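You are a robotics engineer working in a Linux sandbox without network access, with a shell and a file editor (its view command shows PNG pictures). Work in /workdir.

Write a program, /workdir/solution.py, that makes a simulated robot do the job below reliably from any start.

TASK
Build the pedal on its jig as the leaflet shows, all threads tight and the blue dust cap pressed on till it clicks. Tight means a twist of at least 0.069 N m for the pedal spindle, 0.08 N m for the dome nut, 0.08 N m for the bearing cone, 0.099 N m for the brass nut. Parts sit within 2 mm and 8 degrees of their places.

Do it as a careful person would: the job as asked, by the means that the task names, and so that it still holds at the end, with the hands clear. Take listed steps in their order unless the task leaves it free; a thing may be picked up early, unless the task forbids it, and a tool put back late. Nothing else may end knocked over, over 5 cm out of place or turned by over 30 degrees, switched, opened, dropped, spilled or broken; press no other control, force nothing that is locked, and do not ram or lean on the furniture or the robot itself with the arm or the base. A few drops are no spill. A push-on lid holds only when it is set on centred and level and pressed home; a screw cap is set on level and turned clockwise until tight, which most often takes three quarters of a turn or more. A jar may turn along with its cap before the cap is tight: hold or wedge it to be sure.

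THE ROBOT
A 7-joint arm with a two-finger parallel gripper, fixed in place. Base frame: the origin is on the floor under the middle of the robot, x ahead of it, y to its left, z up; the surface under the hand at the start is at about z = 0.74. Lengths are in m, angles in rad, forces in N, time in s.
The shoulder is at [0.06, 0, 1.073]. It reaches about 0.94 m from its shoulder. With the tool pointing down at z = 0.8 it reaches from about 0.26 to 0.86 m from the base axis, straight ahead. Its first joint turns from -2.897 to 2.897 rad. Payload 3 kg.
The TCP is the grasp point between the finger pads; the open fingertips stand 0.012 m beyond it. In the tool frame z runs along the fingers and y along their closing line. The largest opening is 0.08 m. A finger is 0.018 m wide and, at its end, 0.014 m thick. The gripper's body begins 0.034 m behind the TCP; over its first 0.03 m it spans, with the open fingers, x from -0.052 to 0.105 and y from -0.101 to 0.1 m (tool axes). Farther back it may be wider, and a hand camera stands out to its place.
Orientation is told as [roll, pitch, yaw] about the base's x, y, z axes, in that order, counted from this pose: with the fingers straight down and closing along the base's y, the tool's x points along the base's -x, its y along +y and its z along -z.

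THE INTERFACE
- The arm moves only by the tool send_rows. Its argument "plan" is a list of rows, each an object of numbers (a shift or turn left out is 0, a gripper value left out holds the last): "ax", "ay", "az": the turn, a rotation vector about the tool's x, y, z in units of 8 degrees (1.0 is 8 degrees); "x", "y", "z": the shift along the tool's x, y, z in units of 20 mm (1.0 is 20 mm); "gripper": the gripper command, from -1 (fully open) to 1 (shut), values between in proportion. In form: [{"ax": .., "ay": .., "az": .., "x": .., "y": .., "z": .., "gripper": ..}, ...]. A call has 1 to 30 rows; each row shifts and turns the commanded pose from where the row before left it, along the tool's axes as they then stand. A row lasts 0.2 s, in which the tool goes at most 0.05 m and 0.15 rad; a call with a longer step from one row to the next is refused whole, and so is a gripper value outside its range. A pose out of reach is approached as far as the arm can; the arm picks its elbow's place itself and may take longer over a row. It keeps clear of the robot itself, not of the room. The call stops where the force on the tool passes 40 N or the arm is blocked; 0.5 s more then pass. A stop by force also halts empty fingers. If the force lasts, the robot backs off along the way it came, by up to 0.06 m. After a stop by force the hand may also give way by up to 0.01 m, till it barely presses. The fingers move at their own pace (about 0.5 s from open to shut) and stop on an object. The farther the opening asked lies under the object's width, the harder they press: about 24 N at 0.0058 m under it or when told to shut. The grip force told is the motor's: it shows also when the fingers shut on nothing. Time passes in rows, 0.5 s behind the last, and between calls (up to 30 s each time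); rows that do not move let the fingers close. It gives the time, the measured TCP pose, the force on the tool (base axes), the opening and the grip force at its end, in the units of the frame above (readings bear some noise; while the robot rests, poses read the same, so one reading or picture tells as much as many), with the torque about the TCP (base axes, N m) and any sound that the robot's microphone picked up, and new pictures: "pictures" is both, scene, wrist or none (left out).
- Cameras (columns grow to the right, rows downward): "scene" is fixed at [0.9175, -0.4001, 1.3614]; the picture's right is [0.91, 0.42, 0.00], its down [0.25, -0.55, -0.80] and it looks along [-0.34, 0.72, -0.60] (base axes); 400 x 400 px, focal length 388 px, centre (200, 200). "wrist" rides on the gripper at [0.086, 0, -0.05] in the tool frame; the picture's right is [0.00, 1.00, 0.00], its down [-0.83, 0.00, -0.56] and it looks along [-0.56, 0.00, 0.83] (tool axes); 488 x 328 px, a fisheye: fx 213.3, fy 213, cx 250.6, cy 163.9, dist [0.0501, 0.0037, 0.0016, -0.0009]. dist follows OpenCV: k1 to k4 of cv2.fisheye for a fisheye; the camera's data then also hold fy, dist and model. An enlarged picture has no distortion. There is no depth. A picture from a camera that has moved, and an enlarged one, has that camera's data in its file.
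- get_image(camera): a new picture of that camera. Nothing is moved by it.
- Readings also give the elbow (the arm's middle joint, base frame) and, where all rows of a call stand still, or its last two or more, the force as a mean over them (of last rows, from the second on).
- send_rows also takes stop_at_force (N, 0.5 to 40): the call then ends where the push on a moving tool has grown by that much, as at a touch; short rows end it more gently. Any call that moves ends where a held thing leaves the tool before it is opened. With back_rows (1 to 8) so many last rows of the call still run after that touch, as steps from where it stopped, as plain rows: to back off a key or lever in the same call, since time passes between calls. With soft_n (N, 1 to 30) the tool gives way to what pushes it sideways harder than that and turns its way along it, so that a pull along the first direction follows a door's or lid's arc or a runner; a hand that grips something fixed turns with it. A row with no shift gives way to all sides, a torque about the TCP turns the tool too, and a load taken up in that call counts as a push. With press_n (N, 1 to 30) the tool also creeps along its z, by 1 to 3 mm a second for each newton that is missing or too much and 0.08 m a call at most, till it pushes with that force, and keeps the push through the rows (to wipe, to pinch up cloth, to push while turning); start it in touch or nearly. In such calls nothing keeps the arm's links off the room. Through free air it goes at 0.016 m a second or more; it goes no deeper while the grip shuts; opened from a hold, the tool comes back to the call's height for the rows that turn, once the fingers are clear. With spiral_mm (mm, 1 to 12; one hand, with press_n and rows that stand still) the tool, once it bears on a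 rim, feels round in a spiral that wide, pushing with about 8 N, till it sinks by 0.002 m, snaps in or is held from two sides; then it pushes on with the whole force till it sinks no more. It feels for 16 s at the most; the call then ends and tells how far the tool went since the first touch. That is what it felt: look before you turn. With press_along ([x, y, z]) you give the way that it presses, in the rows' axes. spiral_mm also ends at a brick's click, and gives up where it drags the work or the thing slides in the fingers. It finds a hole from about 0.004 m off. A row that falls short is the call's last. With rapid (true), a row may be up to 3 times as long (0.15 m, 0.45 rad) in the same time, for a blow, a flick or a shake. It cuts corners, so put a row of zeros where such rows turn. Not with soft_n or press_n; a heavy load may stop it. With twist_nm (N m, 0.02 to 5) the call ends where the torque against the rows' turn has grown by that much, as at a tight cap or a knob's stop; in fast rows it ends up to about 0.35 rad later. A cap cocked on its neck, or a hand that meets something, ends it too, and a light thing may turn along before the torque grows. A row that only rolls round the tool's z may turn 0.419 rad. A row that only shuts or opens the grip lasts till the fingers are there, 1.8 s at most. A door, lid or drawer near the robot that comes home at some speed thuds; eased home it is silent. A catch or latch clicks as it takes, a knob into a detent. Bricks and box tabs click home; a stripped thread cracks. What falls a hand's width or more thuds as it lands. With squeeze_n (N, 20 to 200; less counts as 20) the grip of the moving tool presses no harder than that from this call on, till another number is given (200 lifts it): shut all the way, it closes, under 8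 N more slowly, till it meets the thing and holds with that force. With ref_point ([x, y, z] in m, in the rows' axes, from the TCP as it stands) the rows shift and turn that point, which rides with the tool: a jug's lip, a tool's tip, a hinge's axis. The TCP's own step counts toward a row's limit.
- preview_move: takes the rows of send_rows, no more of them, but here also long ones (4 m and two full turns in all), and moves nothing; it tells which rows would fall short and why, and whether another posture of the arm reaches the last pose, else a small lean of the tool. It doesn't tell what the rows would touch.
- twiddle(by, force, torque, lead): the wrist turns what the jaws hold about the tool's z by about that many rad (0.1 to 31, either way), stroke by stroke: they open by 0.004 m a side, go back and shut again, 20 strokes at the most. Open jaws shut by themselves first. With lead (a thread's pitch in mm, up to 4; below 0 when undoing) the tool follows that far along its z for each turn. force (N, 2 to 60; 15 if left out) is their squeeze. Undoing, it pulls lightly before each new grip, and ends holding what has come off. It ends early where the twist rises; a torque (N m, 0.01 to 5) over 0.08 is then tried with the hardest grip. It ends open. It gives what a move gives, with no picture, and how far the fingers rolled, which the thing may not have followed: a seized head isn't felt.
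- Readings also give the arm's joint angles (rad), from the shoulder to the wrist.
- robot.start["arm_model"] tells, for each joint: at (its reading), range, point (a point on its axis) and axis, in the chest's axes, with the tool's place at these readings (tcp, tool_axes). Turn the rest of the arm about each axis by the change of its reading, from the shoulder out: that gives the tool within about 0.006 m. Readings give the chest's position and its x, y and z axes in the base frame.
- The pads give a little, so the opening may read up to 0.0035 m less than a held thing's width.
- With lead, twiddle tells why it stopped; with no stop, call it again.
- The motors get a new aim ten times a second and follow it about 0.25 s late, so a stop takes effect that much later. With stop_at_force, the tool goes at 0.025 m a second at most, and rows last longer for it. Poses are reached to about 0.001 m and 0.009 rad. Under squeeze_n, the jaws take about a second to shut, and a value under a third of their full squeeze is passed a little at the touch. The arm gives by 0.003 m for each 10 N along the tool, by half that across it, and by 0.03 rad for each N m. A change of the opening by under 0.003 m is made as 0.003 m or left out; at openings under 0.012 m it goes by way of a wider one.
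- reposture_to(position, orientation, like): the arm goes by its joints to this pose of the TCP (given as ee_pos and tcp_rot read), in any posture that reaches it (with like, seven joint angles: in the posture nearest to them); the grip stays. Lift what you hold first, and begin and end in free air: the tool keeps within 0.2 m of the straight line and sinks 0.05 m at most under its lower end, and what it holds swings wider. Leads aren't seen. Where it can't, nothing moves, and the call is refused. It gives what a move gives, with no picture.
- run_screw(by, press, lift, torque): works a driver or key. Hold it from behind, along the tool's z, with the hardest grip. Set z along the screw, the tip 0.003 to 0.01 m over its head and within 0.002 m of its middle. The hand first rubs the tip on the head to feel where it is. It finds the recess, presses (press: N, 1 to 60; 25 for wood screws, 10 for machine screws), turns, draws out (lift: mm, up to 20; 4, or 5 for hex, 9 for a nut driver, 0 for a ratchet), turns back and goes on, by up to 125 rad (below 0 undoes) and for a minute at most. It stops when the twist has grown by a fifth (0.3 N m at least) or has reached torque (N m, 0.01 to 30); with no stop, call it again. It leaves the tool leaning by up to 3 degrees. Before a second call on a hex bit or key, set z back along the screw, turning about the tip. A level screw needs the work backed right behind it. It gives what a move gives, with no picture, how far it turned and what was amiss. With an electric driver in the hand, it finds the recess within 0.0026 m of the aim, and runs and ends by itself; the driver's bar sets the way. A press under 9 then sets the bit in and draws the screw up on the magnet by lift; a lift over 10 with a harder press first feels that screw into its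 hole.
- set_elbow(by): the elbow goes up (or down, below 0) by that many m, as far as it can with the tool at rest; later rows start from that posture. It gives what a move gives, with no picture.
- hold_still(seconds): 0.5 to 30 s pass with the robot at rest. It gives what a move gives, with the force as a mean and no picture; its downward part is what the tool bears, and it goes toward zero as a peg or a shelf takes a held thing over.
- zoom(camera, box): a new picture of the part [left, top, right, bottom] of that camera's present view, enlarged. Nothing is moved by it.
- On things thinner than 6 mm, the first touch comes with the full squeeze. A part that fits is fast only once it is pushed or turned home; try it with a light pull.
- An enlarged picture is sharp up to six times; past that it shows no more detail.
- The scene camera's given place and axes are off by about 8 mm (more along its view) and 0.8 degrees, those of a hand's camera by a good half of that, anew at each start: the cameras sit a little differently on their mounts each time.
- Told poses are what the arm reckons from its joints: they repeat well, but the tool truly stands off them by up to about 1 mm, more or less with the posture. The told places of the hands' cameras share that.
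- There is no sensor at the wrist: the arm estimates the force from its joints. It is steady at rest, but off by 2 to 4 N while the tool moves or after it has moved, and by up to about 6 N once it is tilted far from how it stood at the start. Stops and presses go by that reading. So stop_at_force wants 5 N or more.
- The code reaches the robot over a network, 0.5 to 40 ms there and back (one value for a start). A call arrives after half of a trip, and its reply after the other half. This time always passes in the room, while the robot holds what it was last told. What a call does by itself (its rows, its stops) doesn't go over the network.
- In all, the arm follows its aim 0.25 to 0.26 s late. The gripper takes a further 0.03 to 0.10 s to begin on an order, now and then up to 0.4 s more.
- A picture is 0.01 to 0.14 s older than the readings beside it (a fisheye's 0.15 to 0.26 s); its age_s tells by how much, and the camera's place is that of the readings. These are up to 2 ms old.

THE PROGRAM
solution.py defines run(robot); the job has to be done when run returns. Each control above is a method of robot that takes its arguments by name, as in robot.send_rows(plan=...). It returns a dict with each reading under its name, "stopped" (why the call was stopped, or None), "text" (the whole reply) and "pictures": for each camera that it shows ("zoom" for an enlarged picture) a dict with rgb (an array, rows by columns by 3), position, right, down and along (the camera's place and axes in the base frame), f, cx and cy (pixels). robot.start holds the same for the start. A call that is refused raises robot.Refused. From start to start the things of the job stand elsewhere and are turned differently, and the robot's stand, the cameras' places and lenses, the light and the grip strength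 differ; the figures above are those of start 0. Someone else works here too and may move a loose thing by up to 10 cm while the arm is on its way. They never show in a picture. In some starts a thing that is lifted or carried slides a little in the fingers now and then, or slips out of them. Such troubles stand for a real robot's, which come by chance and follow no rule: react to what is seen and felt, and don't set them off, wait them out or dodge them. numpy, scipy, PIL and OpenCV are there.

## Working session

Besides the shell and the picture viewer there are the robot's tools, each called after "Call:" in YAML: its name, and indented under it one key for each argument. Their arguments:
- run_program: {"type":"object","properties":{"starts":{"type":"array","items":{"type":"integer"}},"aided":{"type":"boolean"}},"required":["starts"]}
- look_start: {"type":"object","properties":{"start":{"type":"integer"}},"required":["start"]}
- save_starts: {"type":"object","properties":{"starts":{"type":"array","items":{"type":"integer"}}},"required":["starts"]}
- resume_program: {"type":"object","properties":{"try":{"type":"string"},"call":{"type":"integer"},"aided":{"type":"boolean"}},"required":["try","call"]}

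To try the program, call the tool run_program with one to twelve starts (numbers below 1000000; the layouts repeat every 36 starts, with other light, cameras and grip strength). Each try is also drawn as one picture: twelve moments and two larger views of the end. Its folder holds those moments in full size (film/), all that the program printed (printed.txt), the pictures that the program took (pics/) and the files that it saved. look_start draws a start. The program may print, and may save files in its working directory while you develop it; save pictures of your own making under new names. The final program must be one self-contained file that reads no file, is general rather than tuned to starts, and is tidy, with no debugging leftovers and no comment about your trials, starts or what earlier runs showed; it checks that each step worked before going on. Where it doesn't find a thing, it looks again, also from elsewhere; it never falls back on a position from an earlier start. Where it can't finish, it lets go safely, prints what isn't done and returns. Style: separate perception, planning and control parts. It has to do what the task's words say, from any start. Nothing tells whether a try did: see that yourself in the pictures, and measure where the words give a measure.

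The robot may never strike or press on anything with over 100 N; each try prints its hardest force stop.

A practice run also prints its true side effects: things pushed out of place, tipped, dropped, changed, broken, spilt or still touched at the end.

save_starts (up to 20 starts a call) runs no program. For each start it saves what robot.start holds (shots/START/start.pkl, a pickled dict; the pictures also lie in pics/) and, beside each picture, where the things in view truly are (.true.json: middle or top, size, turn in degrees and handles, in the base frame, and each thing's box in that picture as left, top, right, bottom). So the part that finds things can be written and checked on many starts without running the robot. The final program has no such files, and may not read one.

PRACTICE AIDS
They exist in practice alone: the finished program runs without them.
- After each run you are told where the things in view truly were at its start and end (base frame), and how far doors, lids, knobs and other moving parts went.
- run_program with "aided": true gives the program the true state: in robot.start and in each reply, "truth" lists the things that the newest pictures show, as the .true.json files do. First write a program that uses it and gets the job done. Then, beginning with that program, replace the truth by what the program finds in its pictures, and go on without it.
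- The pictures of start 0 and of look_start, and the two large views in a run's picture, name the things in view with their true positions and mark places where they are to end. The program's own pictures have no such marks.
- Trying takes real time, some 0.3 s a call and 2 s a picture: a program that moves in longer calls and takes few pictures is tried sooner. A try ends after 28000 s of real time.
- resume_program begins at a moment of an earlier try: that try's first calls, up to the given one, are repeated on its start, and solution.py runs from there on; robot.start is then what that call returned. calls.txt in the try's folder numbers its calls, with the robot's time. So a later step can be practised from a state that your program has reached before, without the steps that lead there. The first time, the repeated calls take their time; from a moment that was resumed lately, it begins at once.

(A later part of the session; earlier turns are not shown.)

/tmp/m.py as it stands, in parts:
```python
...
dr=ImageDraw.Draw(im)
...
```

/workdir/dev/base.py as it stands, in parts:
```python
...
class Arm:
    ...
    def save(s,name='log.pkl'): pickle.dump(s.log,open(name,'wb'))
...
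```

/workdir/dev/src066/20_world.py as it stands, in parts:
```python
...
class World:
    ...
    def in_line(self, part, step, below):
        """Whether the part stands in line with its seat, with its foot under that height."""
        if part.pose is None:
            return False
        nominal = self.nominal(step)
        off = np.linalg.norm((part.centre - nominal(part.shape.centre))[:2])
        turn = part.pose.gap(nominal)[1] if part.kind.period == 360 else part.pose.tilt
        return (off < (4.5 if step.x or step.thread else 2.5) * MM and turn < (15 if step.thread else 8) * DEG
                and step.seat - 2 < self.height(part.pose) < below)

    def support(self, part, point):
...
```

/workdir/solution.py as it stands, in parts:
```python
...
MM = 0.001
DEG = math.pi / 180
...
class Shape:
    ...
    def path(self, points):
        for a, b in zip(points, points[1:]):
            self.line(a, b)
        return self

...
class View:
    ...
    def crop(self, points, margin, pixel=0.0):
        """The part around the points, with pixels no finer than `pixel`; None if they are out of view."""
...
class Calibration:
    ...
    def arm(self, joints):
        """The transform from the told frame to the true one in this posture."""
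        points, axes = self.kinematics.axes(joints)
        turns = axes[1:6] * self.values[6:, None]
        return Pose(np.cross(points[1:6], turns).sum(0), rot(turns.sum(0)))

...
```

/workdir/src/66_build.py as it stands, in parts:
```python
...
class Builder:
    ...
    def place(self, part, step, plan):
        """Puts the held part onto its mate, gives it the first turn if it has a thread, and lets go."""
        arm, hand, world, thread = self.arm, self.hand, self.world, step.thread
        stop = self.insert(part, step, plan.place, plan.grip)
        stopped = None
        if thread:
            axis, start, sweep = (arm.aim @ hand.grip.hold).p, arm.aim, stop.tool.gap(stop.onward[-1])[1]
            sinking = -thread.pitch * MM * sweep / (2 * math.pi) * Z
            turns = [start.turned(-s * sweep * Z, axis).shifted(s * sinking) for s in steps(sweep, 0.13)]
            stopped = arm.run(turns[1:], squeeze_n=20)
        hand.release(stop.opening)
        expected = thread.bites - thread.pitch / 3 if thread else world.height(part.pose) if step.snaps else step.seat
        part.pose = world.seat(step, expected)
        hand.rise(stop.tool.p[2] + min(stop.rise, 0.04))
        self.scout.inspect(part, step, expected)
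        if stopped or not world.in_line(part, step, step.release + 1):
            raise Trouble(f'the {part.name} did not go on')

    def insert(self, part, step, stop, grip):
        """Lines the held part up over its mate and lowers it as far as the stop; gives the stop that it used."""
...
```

```bash
cd /workdir && cat runs/0[3-7]*/log.txt 2>/dev/null | grep " line #[0-9]* cap" | sed 's/.* t\([0-9.]*\)).*/\1/' | sort -n | uniq -c | tr '\n' ' '; echo; cat runs/0[3-7]*/log.txt | grep -o "heard: [a-z, ]*" | sort | uniq -c; python3 - <<'E'
p='src/20_world.py'; s=open(p).read()
old='''        return (off < (4.5 if step.x or step.thread else 2.5) * MM and turn < (15 if step.thread else 8) * DEG
'''
new='''        return (off < (4.5 if step.x or step.thread else 2.5) * MM
                and turn < (15 if step.thread else 4 if step.snaps else 8) * DEG
'''
assert old in s; open(p,'w').write(s.replace(old,new))
p='src/66_build.py'; s=open(p).read()
old='''        arm, hand, world, thread = self.arm, self.hand, self.world, step.thread
        stop = self.insert(part, step, plan.place, plan.grip)
'''
new='''        arm, hand, world, thread = self.arm, self.hand, self.world, step.thread
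        arm.sounds.clear()
        stop = self.insert(part, step, plan.place, plan.grip)
'''
assert old in s; open(p,'w').write(s.replace(old,new))
E
cat src/*.py > solution.py && python3 -m py_compile solution.py && awk 'length>120' solution.py | wc -l && diff dev/solution_066.py solution.py; cp solution.py dev/solution_072.py; cp -r src dev/src072
```

```text
      8 0.0      77 0.1      52 0.2       6 0.3       2 0.4       2 0.5       1 7.1 
     37 heard: snap
     31 heard: snap 
     26 heard: thud
     17 heard: thud 
      1 heard: thud, thud
0
775c775,776
<         return (off < (4.5 if step.x or step.thread else 2.5) * MM and turn < (15 if step.thread else 8) * DEG
---
>         return (off < (4.5 if step.x or step.thread else 2.5) * MM
>                 and turn < (15 if step.thread else 4 if step.snaps else 8) * DEG
2279c2280
<         drops = np.maximum(-lowest - resting, 0)
---
>         drops, harmless = np.maximum(-lowest - resting, 0), 3.5 * MM if size[2] < 0.035 else 0
2281c2282
<         for i in np.flatnonzero(drops <= (3.5 * MM if size[2] < 0.035 else 0)):
---
>         for i in np.flatnonzero(drops <= max(harmless, drops.min())):
2286c2287
<             stays = stays and not (on_end and kind.slender)
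---
>             stays = stays and not (on_end and kind.slender) and drops[i] <= harmless
2319c2320
<         for rank, spot in enumerate(spots if cost < math.inf else []):
---
>         for rank, spot in enumerate(spots):
3005,3006c3006,3007
<             leeway = max(2.5 * MM, 0.15 * (part.shape.high - part.shape.low)[2])
<             if not self.scout.review_hold() and (hand.bring(goal, stop.rise, 8, leeway) or attempt == 5):
---
>             leeway, last = max(2.5 * MM, 0.15 * (part.shape.high - part.shape.low)[2]), attempt == 5
>             if (last or not self.scout.review_hold()) and (hand.bring(goal, stop.rise, 8, leeway) or last):
3090a3092
>         arm.sounds.clear()
```

Call:
run_program:
  starts: [828,832,837,839,846,848,850,851,854,855,857,858]

```text
start 828: the program ran to its end; ended at 1638 s after 877 calls; force stops 0; side effects: none; picture: runs/072_start828/film.png
truly, at the start (base frame, m): red seal ring middle [0.394, 0.386, 0.766], turned -51.0 degrees; ball cage middle [0.432, 0.339, 0.764], turned -51.0 degrees; ball cage middle [0.47, 0.292, 0.764], turned -51.0 degrees; rod plate middle [0.611, 0.206, 0.783], turned 101.0 degrees; pedal barrel middle [0.594, 0.418, 0.785], turned -51.0 degrees; rubber block middle [0.733, 0.054, 0.785], turned -12.0 degrees; amber reflector middle [0.759, 0.177, 0.779], turned -45.0 degrees; rubber block middle [0.68, 0.284, 0.785], turned 104.0 degrees; amber reflector middle [0.8, 0.136, 0.779], turned -45.0 degrees; cup plate middle [0.473, 0.372, 0.767], turned -51.0 degrees; cone washer middle [0.758, 0.093, 0.763], turned -45.0 degrees; pedal spindle middle [0.541, 0.484, 0.816], turned -51.0 degrees; dome nut middle [0.684, 0.366, 0.746], turned 118.0 degrees; dome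 nut middle [0.869, 0.043, 0.746], turned 23.0 degrees; bearing cone middle [0.717, 0.134, 0.766], turned -45.0 degrees; brass nut middle [0.799, 0.052, 0.763], turned -45.0 degrees
truly, at the end (base frame, m): rod plate middle [0.647, 0.28, 0.843], turned 135.0 degrees; pedal barrel middle [0.647, 0.28, 0.842], turned -9.0 degrees; rubber block middle [0.623, 0.303, 0.842], turned 135.0 degrees; amber reflector middle [0.678, 0.25, 0.846], turned -44.0 degrees; rubber block middle [0.671, 0.256, 0.842], turned -44.0 degrees; cup plate middle [0.647, 0.279, 0.88], turned -46.0 degrees; dome nut middle [0.668, 0.259, 0.886], turned -172.0 degrees; dome nut middle [0.626, 0.301, 0.886], turned -36.0 degrees; blue dust cap middle [0.647, 0.279, 0.894], turned 117.0 degrees; steel parts board middle [0.505, 0.398, 0.754], turned -51.0 degrees; pedal leaflet middle [0.871, 0.457, 0.873], turned -35.0 degrees; rubber parts board middle [0.786, 0.122, 0.753], turned -45.0 degrees
The pedal is built.

start 832: the program ran to its end; ended at 1972 s after 1053 calls; force stops 1, the hardest at 40 N; side effects: none; picture: runs/072_start832/film.png
truly, at the start (base frame, m): red seal ring middle [0.324, 0.487, 0.766], turned -54.0 degrees; ball cage middle [0.359, 0.438, 0.764], turned -54.0 degrees; ball cage middle [0.394, 0.39, 0.764], turned -54.0 degrees; rod plate middle [0.581, 0.458, 0.792], turned 132.0 degrees; pedal barrel middle [0.525, 0.509, 0.785], turned -54.0 degrees; rubber block middle [0.493, 0.249, 0.775], turned -96.0 degrees; amber reflector middle [0.693, 0.28, 0.779], turned -45.0 degrees; rubber block middle [0.573, 0.317, 0.775], turned -158.0 degrees; amber reflector middle [0.734, 0.239, 0.779], turned -45.0 degrees; cup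 plate middle [0.401, 0.469, 0.767], turned -54.0 degrees; cone washer middle [0.691, 0.196, 0.763], turned -45.0 degrees; pedal spindle middle [0.476, 0.578, 0.816], turned -54.0 degrees; bearing cone middle [0.65, 0.237, 0.766], turned -45.0 degrees; blue dust cap middle [0.647, 0.471, 0.754], turned -2.0 degrees
truly, at the end (base frame, m): rod plate middle [0.612, 0.385, 0.843], turned 135.0 degrees; pedal barrel middle [0.612, 0.386, 0.842], turned -11.0 degrees; rubber block middle [0.636, 0.362, 0.842], turned -44.0 degrees; amber reflector middle [0.643, 0.355, 0.846], turned -44.0 degrees; rubber block middle [0.588, 0.409, 0.842], turned 135.0 degrees; cup plate middle [0.612, 0.386, 0.88], turned -46.0 degrees; dome nut middle [0.633, 0.364, 0.886], turned -58.0 degrees; dome nut middle [0.591, 0.407, 0.886], turned 35.0 degrees; blue dust cap middle [0.612, 0.386, 0.894], turned -90.0 degrees; steel parts board middle [0.436, 0.493, 0.754], turned -54.0 degrees; pedal leaflet middle [0.839, 0.523, 0.873], turned -43.0 degrees; rubber parts board middle [0.719, 0.224, 0.753], turned -45.0 degrees
The pedal is built.

start 837: the program ran to its end; ended at 1716 s after 952 calls; force stops 0; side effects: none; picture: runs/072_start837/film.png
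truly, at the start (base frame, m): red seal ring middle [0.286, 0.471, 0.766], turned -54.0 degrees; ball cage middle [0.321, 0.423, 0.764], turned -54.0 degrees; ball cage middle [0.357, 0.374, 0.764], turned -54.0 degrees; rod plate middle [0.411, 0.489, 0.8], turned -54.0 degrees; pedal barrel middle [0.487, 0.495, 0.785], turned -54.0 degrees; rubber block middle [0.476, 0.266, 0.775], turned -22.0 degrees; amber reflector middle [0.655, 0.248, 0.779], turned -47.0 degrees; rubber block middle [0.507, 0.14, 0.753], turned -49.0 degrees; amber reflector middle [0.694, 0.206, 0.779], turned -47.0 degrees; cup plate middle [0.363, 0.453, 0.767], turned -54.0 degrees; cone washer middle [0.651, 0.164, 0.763], turned -47.0 degrees; pedal spindle middle [0.436, 0.563, 0.816], turned -54.0 degrees; bearing cone middle [0.611, 0.206, 0.766], turned -47.0 degrees; blue dust cap middle [0.683, 0.026, 0.754], turned -147.0 degrees; folded yellow t-shirt middle [0.194, 0.683, 0.771], turned -44.0 degrees; folded yellow t-shirt middle [0.198, 0.692, 0.75], turned -46.0 degrees
truly, at the end (base frame, m): rod plate middle [0.576, 0.35, 0.843], turned -46.0 degrees; pedal barrel middle [0.576, 0.35, 0.842], turned 2.0 degrees; rubber block middle [0.6, 0.326, 0.842], turned -45.0 degrees; amber reflector middle [0.607, 0.32, 0.846], turned -45.0 degrees; rubber block middle [0.553, 0.373, 0.842], turned 136.0 degrees; cup plate middle [0.577, 0.35, 0.88], turned -46.0 degrees; dome nut middle [0.597, 0.328, 0.886], turned -117.0 degrees; dome nut middle [0.555, 0.371, 0.886], turned -69.0 degrees; blue dust cap middle [0.577, 0.35, 0.894], turned -86.0 degrees; steel parts board middle [0.397, 0.479, 0.754], turned -54.0 degrees; pedal leaflet middle [0.74, 0.586, 0.873],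 turned -40.0 degrees; rubber parts board middle [0.68, 0.192, 0.753], turned -47.0 degrees
The pedal is built.

start 839: the program ran to its end; ended at 1670 s after 921 calls; force stops 1, the hardest at 40 N; side effects: none; picture: runs/072_start839/film.png
truly, at the start (base frame, m): red seal ring middle [0.343, 0.413, 0.766], turned -45.0 degrees; ball cage middle [0.385, 0.37, 0.764], turned -45.0 degrees; ball cage middle [0.428, 0.328, 0.764], turned -45.0 degrees; rod plate middle [0.272, 0.395, 0.783], turned -38.0 degrees; pedal barrel middle [0.538, 0.467, 0.785], turned -45.0 degrees; rubber block middle [0.502, 0.232, 0.775], turned 88.0 degrees; amber reflector middle [0.701, 0.238, 0.779], turned -40.0 degrees; rubber block middle [0.692, -0.004, 0.775], turned 50.0 degrees; amber reflector middle [0.746, 0.201, 0.779], turned -40.0 degrees; cup plate middle [0.422, 0.407, 0.767], turned -45.0 degrees; pedal spindle middle [0.478, 0.527, 0.816], turned -45.0 degrees; bearing cone middle [0.663, 0.192, 0.766], turned -40.0 degrees; blue dust cap middle [0.721, 0.332, 0.759], turned -13.0 degrees; steel parts board middle [0.452, 0.437, 0.754], turned -45.0 degrees; folded yellow t-shirt middle [0.23, 0.647, 0.771], turned -44.0 degrees; folded yellow t-shirt middle [0.234, 0.657, 0.75], turned -46.0 degrees
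truly, at the end (base frame, m): rod plate middle [0.612, 0.315, 0.843], turned -45.0 degrees; pedal barrel middle [0.612, 0.315, 0.842], turned -15.0 degrees; rubber block middle [0.588, 0.338, 0.842], turned 135.0 degrees; rubber block middle [0.635, 0.291, 0.842], turned -45.0 degrees; amber reflector middle [0.581, 0.345, 0.846], turned -46.0 degrees; cup plate middle [0.612, 0.315, 0.88], turned -46.0 degrees; dome nut middle [0.633, 0.293, 0.886], turned -127.0 degrees; dome nut middle [0.591, 0.336, 0.886], turned 172.0 degrees; blue dust cap middle [0.612, 0.315, 0.894], turned -49.0 degrees; steel parts board middle [0.452, 0.437, 0.754], turned -45.0 degrees; pedal leaflet middle [0.761, 0.56, 0.873], turned -40.0 degrees; rubber parts board middle [0.733, 0.186, 0.753], turned -40.0 degrees
The pedal is built.

start 846: the program ran to its end; ended at 1572 s after 897 calls; force stops 0; side effects: none; picture: runs/072_start846/film.png
truly, at the start (base frame, m): red seal ring middle [0.5, 0.079, 0.766], turned -101.0 degrees; ball cage middle [0.488, 0.02, 0.764], turned -101.0 degrees; ball cage middle [0.477, -0.039, 0.764], turned -101.0 degrees; rod plate middle [0.727, -0.2, 0.783], turned -111.0 degrees; pedal barrel middle [0.654, -0.053, 0.785], turned -101.0 degrees; rubber block middle [0.502, -0.166, 0.775], turned 145.0 degrees; amber reflector middle [0.681, -0.332, 0.779], turned -94.0 degrees; rubber block middle [0.495, -0.475, 0.775], turned 102.0 degrees; amber reflector middle [0.677, -0.39, 0.779], turned -94.0 degrees; cup plate middle [0.54, 0.01, 0.767], turned -101.0 degrees; cone washer middle [0.617, -0.386, 0.763], turned -94.0 degrees; pedal spindle middle [0.67, 0.031, 0.816], turned -101.0 degrees; dome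 nut middle [0.51, -0.282, 0.746], turned -31.0 degrees; bearing cone middle [0.621, -0.328, 0.766], turned -94.0 degrees; brass nut middle [0.613, -0.444, 0.763], turned -94.0 degrees; blue dust cap middle [0.465, -0.353, 0.754], turned 31.0 degrees
truly, at the end (base frame, m): rod plate middle [0.655, -0.21, 0.843], turned -89.0 degrees; pedal barrel middle [0.655, -0.21, 0.842], turned -53.0 degrees; rubber block middle [0.655, -0.176, 0.842], turned 90.0 degrees; amber reflector middle [0.655, -0.254, 0.846], turned -89.0 degrees; rubber block middle [0.656, -0.244, 0.842], turned -89.0 degrees; cup plate middle [0.655, -0.21, 0.88], turned -91.0 degrees; dome nut middle [0.656, -0.24, 0.886], turned -155.0 degrees; dome nut middle [0.655, -0.18, 0.886], turned -62.0 degrees; blue dust cap middle [0.655, -0.21, 0.894], turned 123.0 degrees; steel parts board middle [0.581, 0.002, 0.754], turned -101.0 degrees; pedal leaflet middle [0.944, -0.209, 0.873], turned -94.0 degrees; rubber parts board middle [0.657, -0.389, 0.753], turned -94.0 degrees
The pedal is built.

start 848: the program ran to its end; ended at 1763 s after 981 calls; force stops 0; side effects: none; picture: runs/072_start848/film.png
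truly, at the start (base frame, m): red seal ring middle [0.353, 0.315, 0.766], turned -48.0 degrees; ball cage middle [0.393, 0.271, 0.764], turned -48.0 degrees; ball cage middle [0.434, 0.227, 0.764], turned -48.0 degrees; rod plate middle [0.572, 0.153, 0.783], turned 104.0 degrees; pedal barrel middle [0.55, 0.36, 0.785], turned -48.0 degrees; rubber block middle [0.527, 0.074, 0.775], turned -88.0 degrees; amber reflector middle [0.746, 0.103, 0.779], turned -39.0 degrees; rubber block middle [0.684, -0.084, 0.754], turned -81.0 degrees; amber reflector middle [0.791, 0.066, 0.779], turned -39.0 degrees; cup plate middle [0.432, 0.306, 0.767], turned -48.0 degrees; cone washer middle [0.754, 0.02, 0.763], turned -39.0 degrees; pedal spindle middle [0.493, 0.423, 0.816], turned -48.0 degrees; dome nut middle [0.651, -0.035, 0.746], turned 73.0 degrees; dome nut middle [0.884, 0.059, 0.756], turned -154.0 degrees; bearing cone middle [0.708, 0.056, 0.766], turned -39.0 degrees; brass nut middle [0.799, -0.017, 0.763], turned -39.0 degrees
truly, at the end (base frame, m): rod plate middle [0.647, 0.209, 0.843], turned 135.0 degrees; pedal barrel middle [0.647, 0.209, 0.842], turned -3.0 degrees; rubber block middle [0.671, 0.185, 0.842], turned -46.0 degrees; amber reflector middle [0.678, 0.177, 0.846], turned -46.0 degrees; rubber block middle [0.623, 0.232, 0.842], turned 135.0 degrees; cup plate middle [0.648, 0.209, 0.88], turned -45.0 degrees; dome nut middle [0.669, 0.188, 0.886], turned -56.0 degrees; dome nut middle [0.626, 0.23, 0.886], turned 174.0 degrees; blue dust cap middle [0.648, 0.209, 0.894], turned 180.0 degrees; steel parts board middle [0.463, 0.334, 0.754], turned -48.0 degrees; pedal leaflet middle [0.805, 0.436, 0.873], turned -44.0 degrees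; rubber parts board middle [0.779, 0.051, 0.753], turned -39.0 degrees
The pedal is built.

start 850: the program ran to its end; ended at 1565 s after 861 calls; force stops 0; side effects: none; picture: runs/072_start850/film.png
truly, at the start (base frame, m): red seal ring middle [0.364, 0.407, 0.766], turned -49.0 degrees; ball cage middle [0.403, 0.362, 0.764], turned -49.0 degrees; ball cage middle [0.443, 0.317, 0.764], turned -49.0 degrees; rod plate middle [0.373, 0.293, 0.783], turned -12.0 degrees; pedal barrel middle [0.562, 0.448, 0.785], turned -49.0 degrees; rubber block middle [0.634, 0.133, 0.785], turned -143.0 degrees; amber reflector middle [0.723, 0.195, 0.779], turned -43.0 degrees; rubber block middle [0.504, 0.247, 0.775], turned -52.0 degrees; amber reflector middle [0.765, 0.155, 0.779], turned -43.0 degrees; cup plate middle [0.442, 0.396, 0.767], turned -49.0 degrees; cone washer middle [0.724, 0.111, 0.763], turned -43.0 degrees; pedal spindle middle [0.506, 0.512, 0.816], turned -49.0 degrees; bearing cone middle [0.682, 0.151, 0.766], turned -43.0 degrees; brass nut middle [0.766, 0.072, 0.763], turned -43.0 degrees; blue dust cap middle [0.58, 0.191, 0.754], turned -159.0 degrees; steel parts board middle [0.474, 0.424, 0.754], turned -49.0 degrees
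truly, at the end (base frame, m): rod plate middle [0.612, 0.315, 0.843], turned -44.0 degrees; pedal barrel middle [0.612, 0.315, 0.842], turned 26.0 degrees; rubber block middle [0.635, 0.292, 0.842], turned -45.0 degrees; amber reflector middle [0.643, 0.285, 0.846], turned -45.0 degrees; rubber block middle [0.588, 0.338, 0.842], turned 135.0 degrees; cup plate middle [0.612, 0.315, 0.88], turned -45.0 degrees; dome nut middle [0.633, 0.294, 0.886], turned -56.0 degrees; dome nut middle [0.59, 0.336, 0.886], turned 22.0 degrees; blue dust cap middle [0.612, 0.315, 0.894], turned -82.0 degrees; steel parts board middle [0.474, 0.424, 0.754], turned -49.0 degrees; pedal leaflet middle [0.819, 0.513, 0.873], turned -37.0 degrees; rubber parts board middle [0.752, 0.14, 0.753], turned -43.0 degrees
The pedal is built.

start 851: the program ran to its end; ended at 1693 s after 937 calls; force stops 0; side effects: none; picture: runs/072_start851/film.png
truly, at the start (base frame, m): red seal ring middle [0.278, 0.421, 0.766], turned -42.0 degrees; ball cage middle [0.322, 0.381, 0.764], turned -42.0 degrees; ball cage middle [0.367, 0.341, 0.764], turned -42.0 degrees; rod plate middle [0.384, 0.626, 0.784], turned 73.0 degrees; pedal barrel middle [0.471, 0.484, 0.785], turned -42.0 degrees; rubber block middle [0.495, 0.107, 0.775], turned 91.0 degrees; amber reflector middle [0.632, 0.223, 0.779], turned -47.0 degrees; rubber block middle [0.612, 0.412, 0.775], turned 154.0 degrees; amber reflector middle [0.672, 0.181, 0.779], turned -47.0 degrees; cup plate middle [0.358, 0.419, 0.767], turned -42.0 degrees; cone washer middle [0.628, 0.14, 0.763], turned -47.0 degrees; pedal spindle middle [0.408, 0.541, 0.816], turned -42.0 degrees; dome nut middle [0.702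, 0.063, 0.746], turned 5.0 degrees; dome nut middle [0.485, 0.191, 0.746], turned 153.0 degrees; bearing cone middle [0.588, 0.182, 0.766], turned -47.0 degrees; brass nut middle [0.668, 0.098, 0.763], turned -47.0 degrees
truly, at the end (base frame, m): rod plate middle [0.541, 0.315, 0.843], turned -45.0 degrees; pedal barrel middle [0.541, 0.315, 0.842], turned 2.0 degrees; rubber block middle [0.565, 0.291, 0.842], turned -43.0 degrees; amber reflector middle [0.572, 0.285, 0.846], turned -43.0 degrees; rubber block middle [0.517, 0.338, 0.842], turned 135.0 degrees; cup plate middle [0.541, 0.315, 0.88], turned -46.0 degrees; dome nut middle [0.52, 0.336, 0.886], turned -28.0 degrees; dome nut middle [0.562, 0.294, 0.886], turned -175.0 degrees; blue dust cap middle [0.541, 0.315, 0.894], turned 13.0 degrees; steel parts board middle [0.386, 0.45, 0.754], turned -42.0 degrees; pedal leaflet middle [0.734, 0.508, 0.873], turned -50.0 degrees; rubber parts board middle [0.657, 0.167, 0.753], turned -47.0 degrees
The pedal is built.

start 854: the program ran to its end; ended at 1581 s after 889 calls; force stops 0; side effects: none; picture: runs/072_start854/film.png
truly, at the start (base frame, m): red seal ring middle [0.391, 0.536, 0.766], turned -49.0 degrees; ball cage middle [0.431, 0.491, 0.764], turned -49.0 degrees; ball cage middle [0.47, 0.446, 0.764], turned -49.0 degrees; rod plate middle [0.391, 0.637, 0.784], turned -51.0 degrees; pedal barrel middle [0.589, 0.577, 0.785], turned -49.0 degrees; rubber block middle [0.597, 0.34, 0.775], turned -151.0 degrees; amber reflector middle [0.73, 0.339, 0.779], turned -48.0 degrees; rubber block middle [0.703, 0.109, 0.775], turned -142.0 degrees; amber reflector middle [0.769, 0.296, 0.779], turned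 -48.0 degrees; cup plate middle [0.47, 0.526, 0.767], turned -49.0 degrees; cone washer middle [0.724, 0.256, 0.763], turned -48.0 degrees; pedal spindle middle [0.533, 0.641, 0.816], turned -49.0 degrees; dome nut middle [0.813, 0.148, 0.746], turned -147.0 degrees; dome nut middle [0.627, 0.281, 0.756], turned 73.0 degrees; bearing cone middle [0.685, 0.299, 0.766], turned -48.0 degrees; brass nut middle [0.763, 0.213, 0.763], turned -48.0 degrees
truly, at the end (base frame, m): rod plate middle [0.647, 0.421, 0.843], turned -46.0 degrees; pedal barrel middle [0.647, 0.421, 0.842], turned -20.0 degrees; rubber block middle [0.671, 0.397, 0.842], turned -44.0 degrees; amber reflector middle [0.678, 0.39, 0.846], turned -44.0 degrees; rubber block middle [0.623, 0.445, 0.842], turned 136.0 degrees; cup plate middle [0.647, 0.421, 0.88], turned -46.0 degrees; dome nut middle [0.626, 0.442, 0.886], turned 67.0 degrees; dome nut middle [0.668, 0.399, 0.886], turned -69.0 degrees; blue dust cap middle [0.647, 0.421, 0.894], turned -15.0 degrees; steel parts board middle [0.501, 0.553, 0.754], turned -49.0 degrees; rubber parts board middle [0.754, 0.283, 0.753], turned -48.0 degrees; pedal leaflet middle [0.87, 0.593, 0.873], turned -40.0 degrees
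The pedal is built.

start 855: the program ran to its end; ended at 1791 s after 1011 calls; force stops 0; side effects: none; picture: runs/072_start855/film.png
truly, at the start (base frame, m): red seal ring middle [0.418, 0.465, 0.766], turned -47.0 degrees; ball cage middle [0.458, 0.421, 0.764], turned -47.0 degrees; ball cage middle [0.499, 0.377, 0.764], turned -47.0 degrees; rod plate middle [0.582, 0.276, 0.783], turned 21.0 degrees; pedal barrel middle [0.615, 0.511, 0.785], turned -47.0 degrees; rubber block middle [0.766, 0.437, 0.775], turned -119.0 degrees; amber reflector middle [0.812, 0.272, 0.779], turned -45.0 degrees; rubber block middle [0.656, 0.242, 0.775], turned 76.0 degrees; amber reflector middle [0.853, 0.231, 0.779], turned -45.0 degrees; cup plate middle [0.496, 0.456, 0.767], turned -47.0 degrees; pedal spindle middle [0.557, 0.574, 0.816], turned -47.0 degrees; bearing cone middle [0.77, 0.229, 0.766], turned -45.0 degrees; blue dust cap middle [0.849, 0.297, 0.764], turned 144.0 degrees; folded yellow t-shirt middle [0.336, 0.683, 0.771], turned -44.0 degrees; steel parts board middle [0.527, 0.485, 0.754], turned -47.0 degrees; folded yellow t-shirt middle [0.34, 0.692, 0.75], turned -46.0 degrees
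truly, at the end (base frame, m): rod plate middle [0.718, 0.35, 0.843], turned -45.0 degrees; pedal barrel middle [0.718, 0.35, 0.842], turned -9.0 degrees; rubber block middle [0.694, 0.373, 0.842], turned 135.0 degrees; rubber block middle [0.741, 0.326, 0.842], turned -46.0 degrees; cup plate middle [0.718, 0.35, 0.88], turned -46.0 degrees; dome nut middle [0.697, 0.371, 0.886], turned 165.0 degrees; dome nut middle [0.739, 0.329, 0.886], turned -176.0 degrees; blue dust cap middle [0.718, 0.35, 0.894], turned -112.0 degrees; pedal leaflet middle [0.921, 0.513, 0.873], turned -43.0 degrees; steel parts board middle [0.527, 0.485, 0.754], turned -47.0 degrees; rubber parts board middle [0.839, 0.217, 0.753], turned -45.0 degrees
The pedal is built.

start 857: the program ran to its end; ended at 1548 s after 886 calls; force stops 0; side effects: none; picture: runs/072_start857/film.png
truly, at the start (base frame, m): red seal ring middle [0.384, 0.434, 0.766], turned -45.0 degrees; ball cage middle [0.426, 0.391, 0.764], turned -45.0 degrees; ball cage middle [0.468, 0.349, 0.764], turned -45.0 degrees; rod plate middle [0.598, 0.27, 0.783], turned 10.0 degrees; pedal barrel middle [0.579, 0.487, 0.785], turned -45.0 degrees; rubber block middle [0.486, 0.248, 0.775], turned 16.0 degrees; amber reflector middle [0.743, 0.162, 0.779], turned -38.0 degrees; rubber block middle [0.892, 0.117, 0.785], turned 54.0 degrees; amber reflector middle [0.789, 0.126, 0.779], turned -38.0 degrees; cup plate middle [0.463, 0.428, 0.767], turned -45.0 degrees; cone washer middle [0.751, 0.078, 0.763], turned -38.0 degrees; pedal spindle middle [0.519, 0.547, 0.816], turned -45.0 degrees; dome nut middle [0.812, 0.225, 0.756], turned -10.0 degrees; bearing cone middle [0.706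, 0.114, 0.766], turned -38.0 degrees; brass nut middle [0.797, 0.043, 0.763], turned -38.0 degrees; blue dust cap middle [0.641, 0.199, 0.754], turned -103.0 degrees
truly, at the end (base frame, m): rod plate middle [0.683, 0.314, 0.843], turned -45.0 degrees; pedal barrel middle [0.682, 0.315, 0.842], turned -9.0 degrees; rubber block middle [0.706, 0.291, 0.842], turned -45.0 degrees; amber reflector middle [0.714, 0.284, 0.846], turned -45.0 degrees; rubber block middle [0.659, 0.338, 0.842], turned 135.0 degrees; cup plate middle [0.682, 0.315, 0.88], turned -44.0 degrees; dome nut middle [0.704, 0.293, 0.886], turned 172.0 degrees; dome nut middle [0.662, 0.336, 0.886], turned -136.0 degrees; blue dust cap middle [0.682, 0.315, 0.894], turned -25.0 degrees; steel parts board middle [0.493, 0.457, 0.754], turned -45.0 degrees; pedal leaflet middle [0.827, 0.56, 0.873], turned -29.0 degrees; rubber parts board middle [0.776, 0.11, 0.753], turned -38.0 degrees
The pedal is built.

start 858: the program ran to its end; ended at 1668 s after 927 calls; force stops 0; side effects: none; picture: runs/072_start858/film.png
truly, at the start (base frame, m): red seal ring middle [0.4, 0.442, 0.766], turned -45.0 degrees; ball cage middle [0.443, 0.4, 0.764], turned -45.0 degrees; ball cage middle [0.486, 0.358, 0.764], turned -45.0 degrees; rod plate middle [0.432, 0.574, 0.784], turned -50.0 degrees; pedal barrel middle [0.595, 0.497, 0.785], turned -45.0 degrees; rubber block middle [0.695, 0.05, 0.775], turned -48.0 degrees; amber reflector middle [0.767, 0.253, 0.779], turned -51.0 degrees; rubber block middle [0.577, 0.252, 0.775], turned 133.0 degrees; amber reflector middle [0.803, 0.208, 0.779], turned -51.0 degrees; cup plate middle [0.48, 0.437, 0.767], turned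 -45.0 degrees; cone washer middle [0.757, 0.17, 0.763], turned -51.0 degrees; pedal spindle middle [0.535, 0.557, 0.816], turned -45.0 degrees; bearing cone middle [0.72, 0.215, 0.766], turned -51.0 degrees; brass nut middle [0.794, 0.125, 0.763], turned -51.0 degrees; blue dust cap middle [0.515, 0.267, 0.754], turned -120.0 degrees; steel parts board middle [0.509, 0.467, 0.754], turned -45.0 degrees
truly, at the end (base frame, m): rod plate middle [0.647, 0.351, 0.843], turned -45.0 degrees; pedal barrel middle [0.647, 0.35, 0.842], turned -11.0 degrees; rubber block middle [0.623, 0.374, 0.842], turned 135.0 degrees; amber reflector middle [0.678, 0.32, 0.846], turned -47.0 degrees; rubber block middle [0.67, 0.327, 0.842], turned -47.0 degrees; cup plate middle [0.647, 0.35, 0.88], turned -46.0 degrees; dome nut middle [0.668, 0.329, 0.886], turned 129.0 degrees; dome nut middle [0.626, 0.372, 0.886], turned -27.0 degrees; blue dust cap middle [0.648, 0.35, 0.894], turned -58.0 degrees; steel parts board middle [0.509, 0.467, 0.754], turned -45.0 degrees; pedal leaflet middle [0.875, 0.481, 0.873], turned -42.0 degrees; rubber parts board middle [0.788, 0.195, 0.753], turned -51.0 degrees
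The pedal is built.
```

```bash
cd /workdir; cmp solution.py runs/072_start858/solution.py && echo "same as run"; grep -nE "open\(|pickle|import os|truth|DBG|TODO|print\(" solution.py; cat /tmp/m.py; python3 /tmp/m.py 072; python3 - <<'E'
import glob,os,re
from PIL import Image, ImageDraw
num=lambda f:int(re.match(r'\d+',os.path.basename(f)).group())
ds=sorted(glob.glob('runs/072_*'))
im=Image.new('RGB',(6*300,4*300)); dr=ImageDraw.Draw(im)
for k,d in enumerate(ds):
    f=Image.open(d+'/film.png').convert('RGB').crop((120,600,520,1000)).resize((300,300))
    fs=sorted(glob.glob(d+'/film/*'))
    last=Image.open(fs[-1]).convert('RGB').resize((300,300)) if fs else f
    z=Image.open(sorted(glob.glob(d+'/pics/*_zoom.png'),key=num)[-1]).convert('RGB').resize((300,300))
    x,y=(k%3)*600,(k//3)*300
    im.paste(last,(x,y)); im.paste(z,(x+300,y)); dr.text((x+3,y+3),d[-3:],fill=(255,255,0))
im.save('/tmp/end072.png'); print([os.path.basename(f) for f in fs])
E
```

```text
same as run
3246:            print(f'Stopped: {trouble}.')
3248:    print(f'Not done: {", ".join(left)}.' if left else 'The pedal is built.')
import glob,os,re,sys
from PIL import Image, ImageDraw
num=lambda f:int(re.match(r'\d+',os.path.basename(f)).group())
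run=sys.argv[1]
ev=[]
for d in sorted(glob.glob(f'runs/{run}_*')):
    w=sorted(num(f) for f in glob.glob(d+'/pics/*_wrist.png'))
    print(d,w)
    last=-100
    for n in w:
        if n>100 and n-last>14: ev.append((d,n))
        last=n
W=170
N=11
im=Image.new('RGB',(W*N,W*max(1,len(ev))))
dr=ImageDraw.Draw(im)
for r,(s,c) in enumerate(ev):
    fs=sorted(glob.glob(f'{s}/pics/*zoom*.png'),key=num)
    before=[f for f in fs if num(f)<c][-8:]
    after=[f for f in fs if num(f)>c+21][:3]
    for k,f in enumerate(before+after):
        p=Image.open(f).convert('RGB'); p.thumbnail((W,W))
        im.paste(p,(k*W,r*W)); dr.text((k*W+2,r*W+2),f'{s[-3:]}:{num(f)}'+('+' if num(f)>c else ''),fill=(255,255,0))
im.save(f'/tmp/ev{run}.png')
runs/072_start828 [0, 4, 9, 16, 26]
runs/072_start832 [0, 4, 9, 16, 26, 164, 171, 180]
runs/072_start837 [0, 4, 9, 16, 26]
runs/072_start839 [0, 4, 9, 16, 26, 370, 377, 386]
runs/072_start846 [0, 4, 9, 16, 26, 882, 889, 898]
runs/072_start848 [0, 4, 9, 16, 26, 960, 967, 976]
runs/072_start850 [0, 4, 9, 16, 26]
runs/072_start851 [0, 4, 10, 18, 27]
runs/072_start854 [0, 4, 9, 16, 26, 597, 604, 613]
runs/072_start855 [0, 4, 9, 17, 26, 339, 346, 355, 433, 440, 449]
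runs/072_start857 [0, 4, 9, 16, 26, 865, 872, 881]
runs/072_start858 [0, 4, 9, 17, 27]
['00_0s.png', '01_41s.png', '02_94s.png', '03_156s.png', '04_257s.png', '05_376s.png', '06_584s.png', '07_759s.png', '08_943s.png', '09_1166s.png', '10_1367s.png', '11_1668s.png']
```

View /tmp/end072.png

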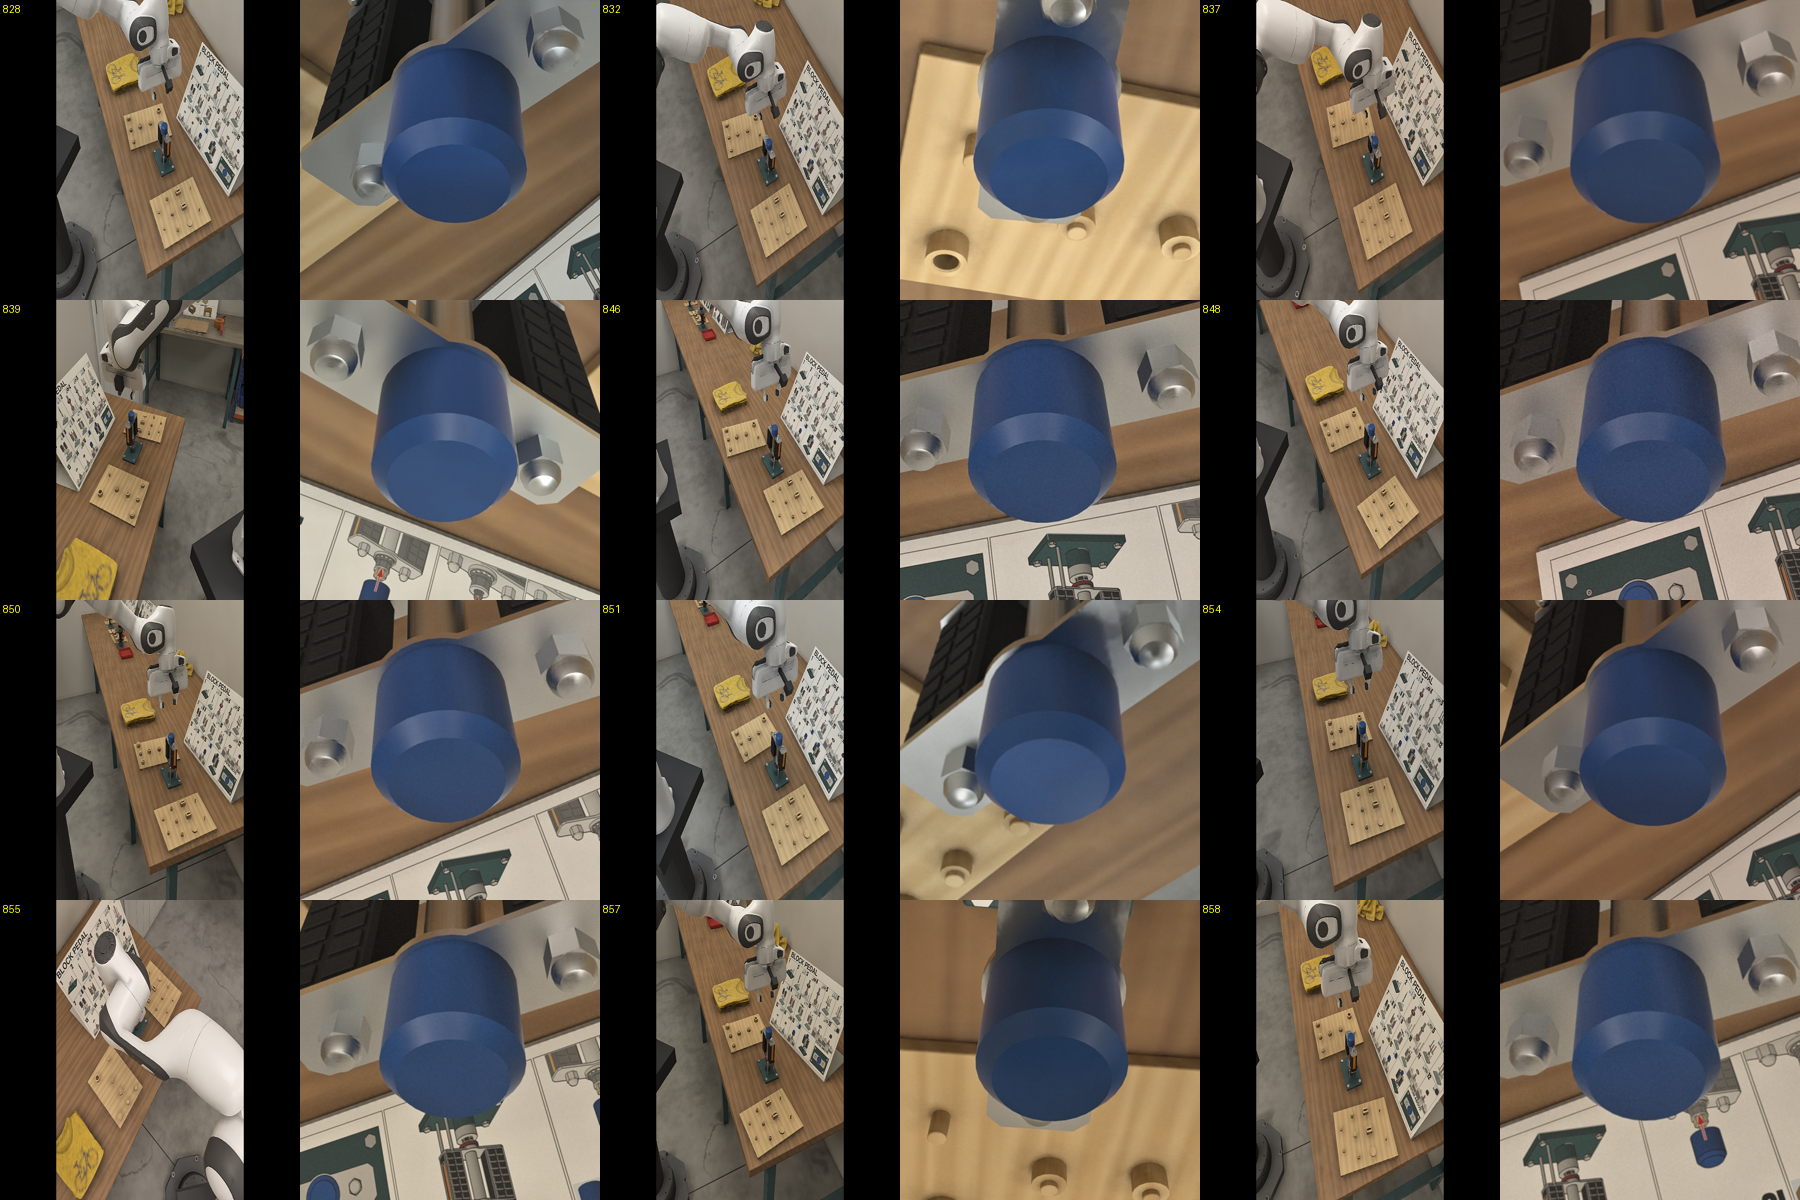

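View /tmp/ev072.png

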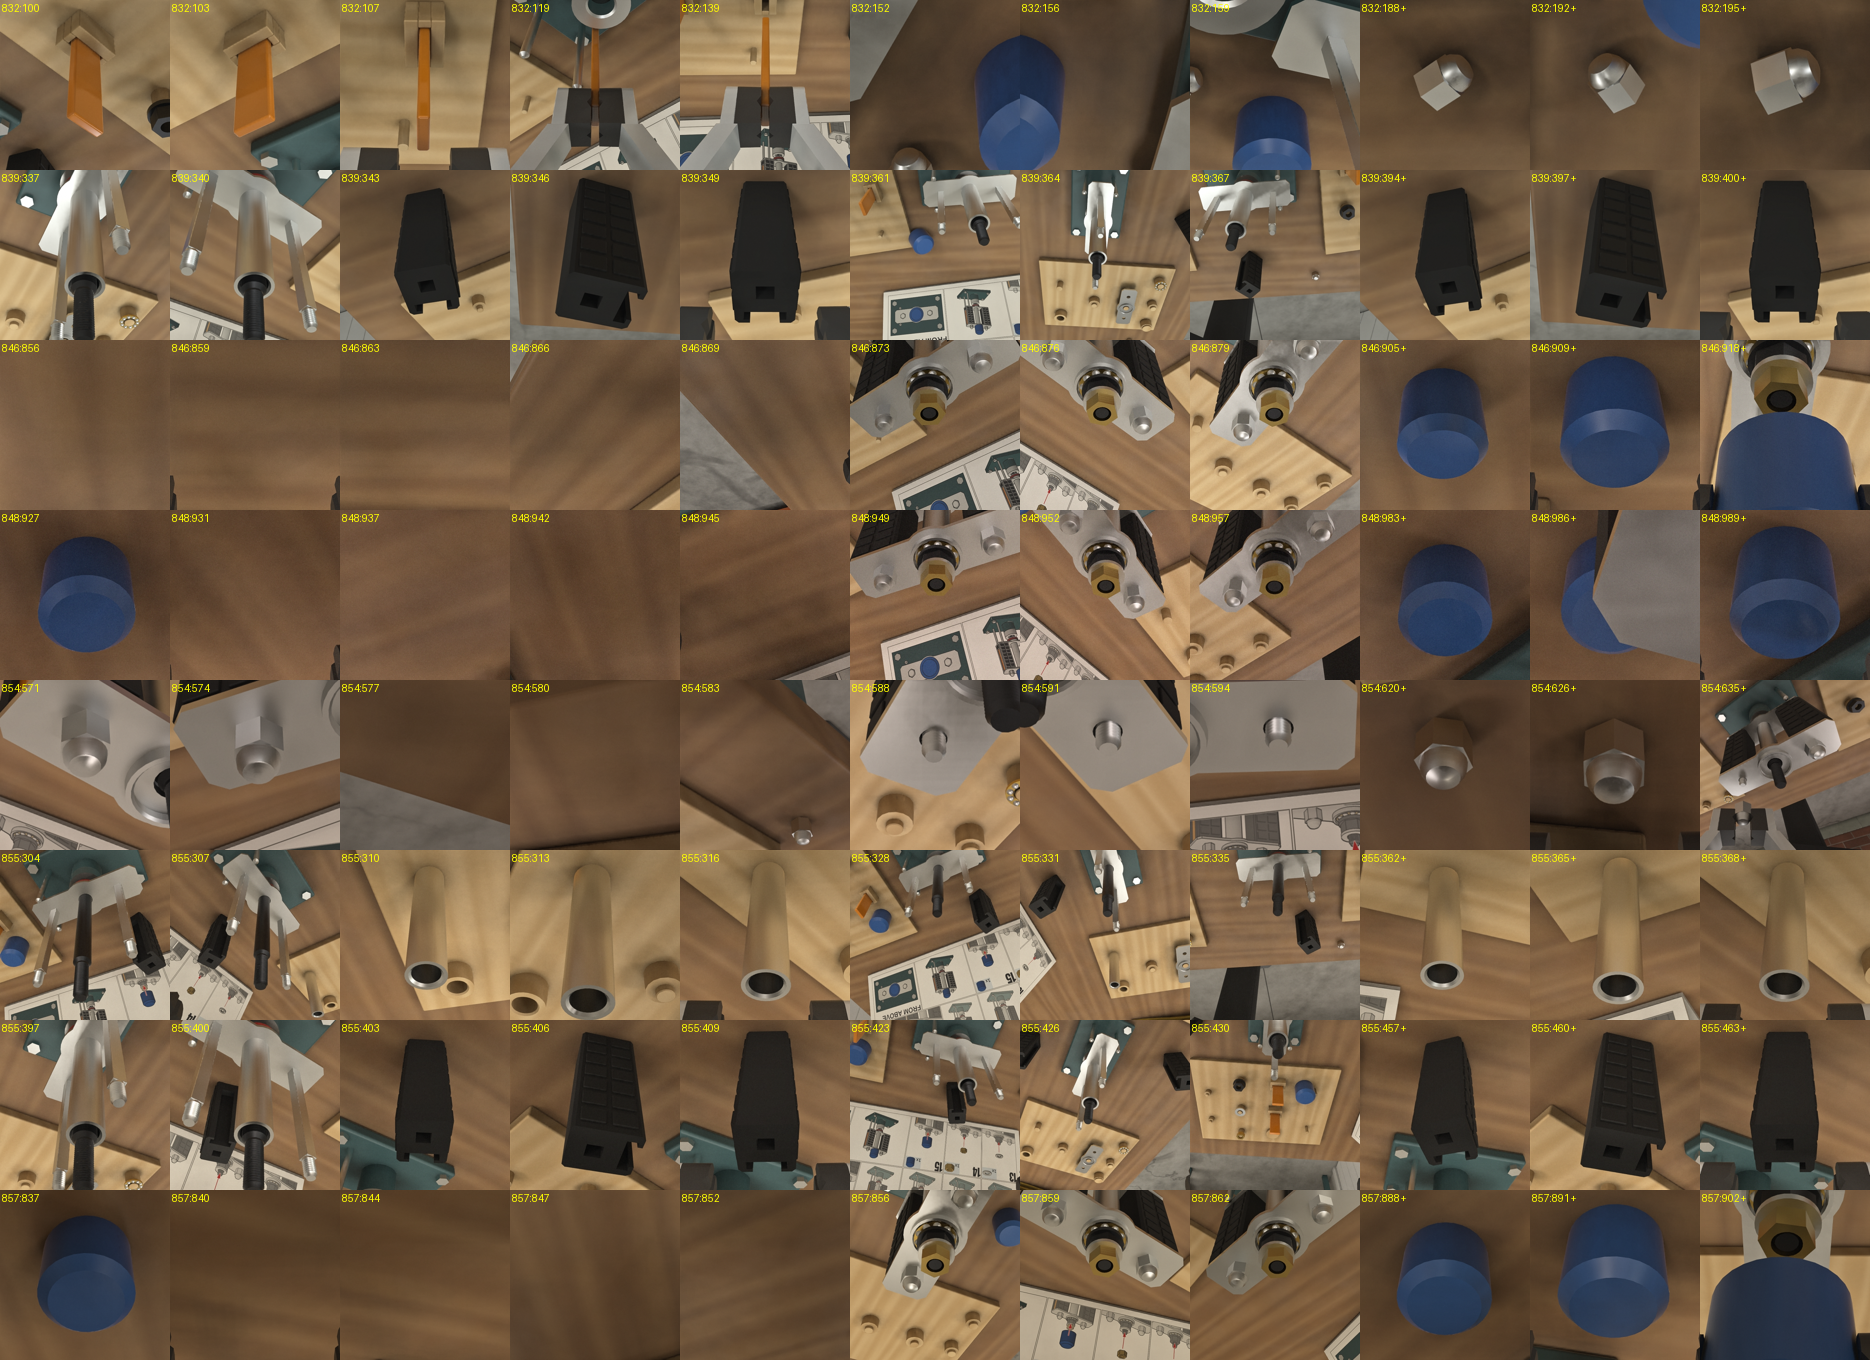

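```bash
cd /workdir && cmp solution.py dev/solution_072.py && echo identical && python3 -m py_compile solution.py && wc -l solution.py && grep -nE "open\(|np\.load|pickle|imwrite|truth" solution.py | head
```

```text
identical
3248 solution.py
```

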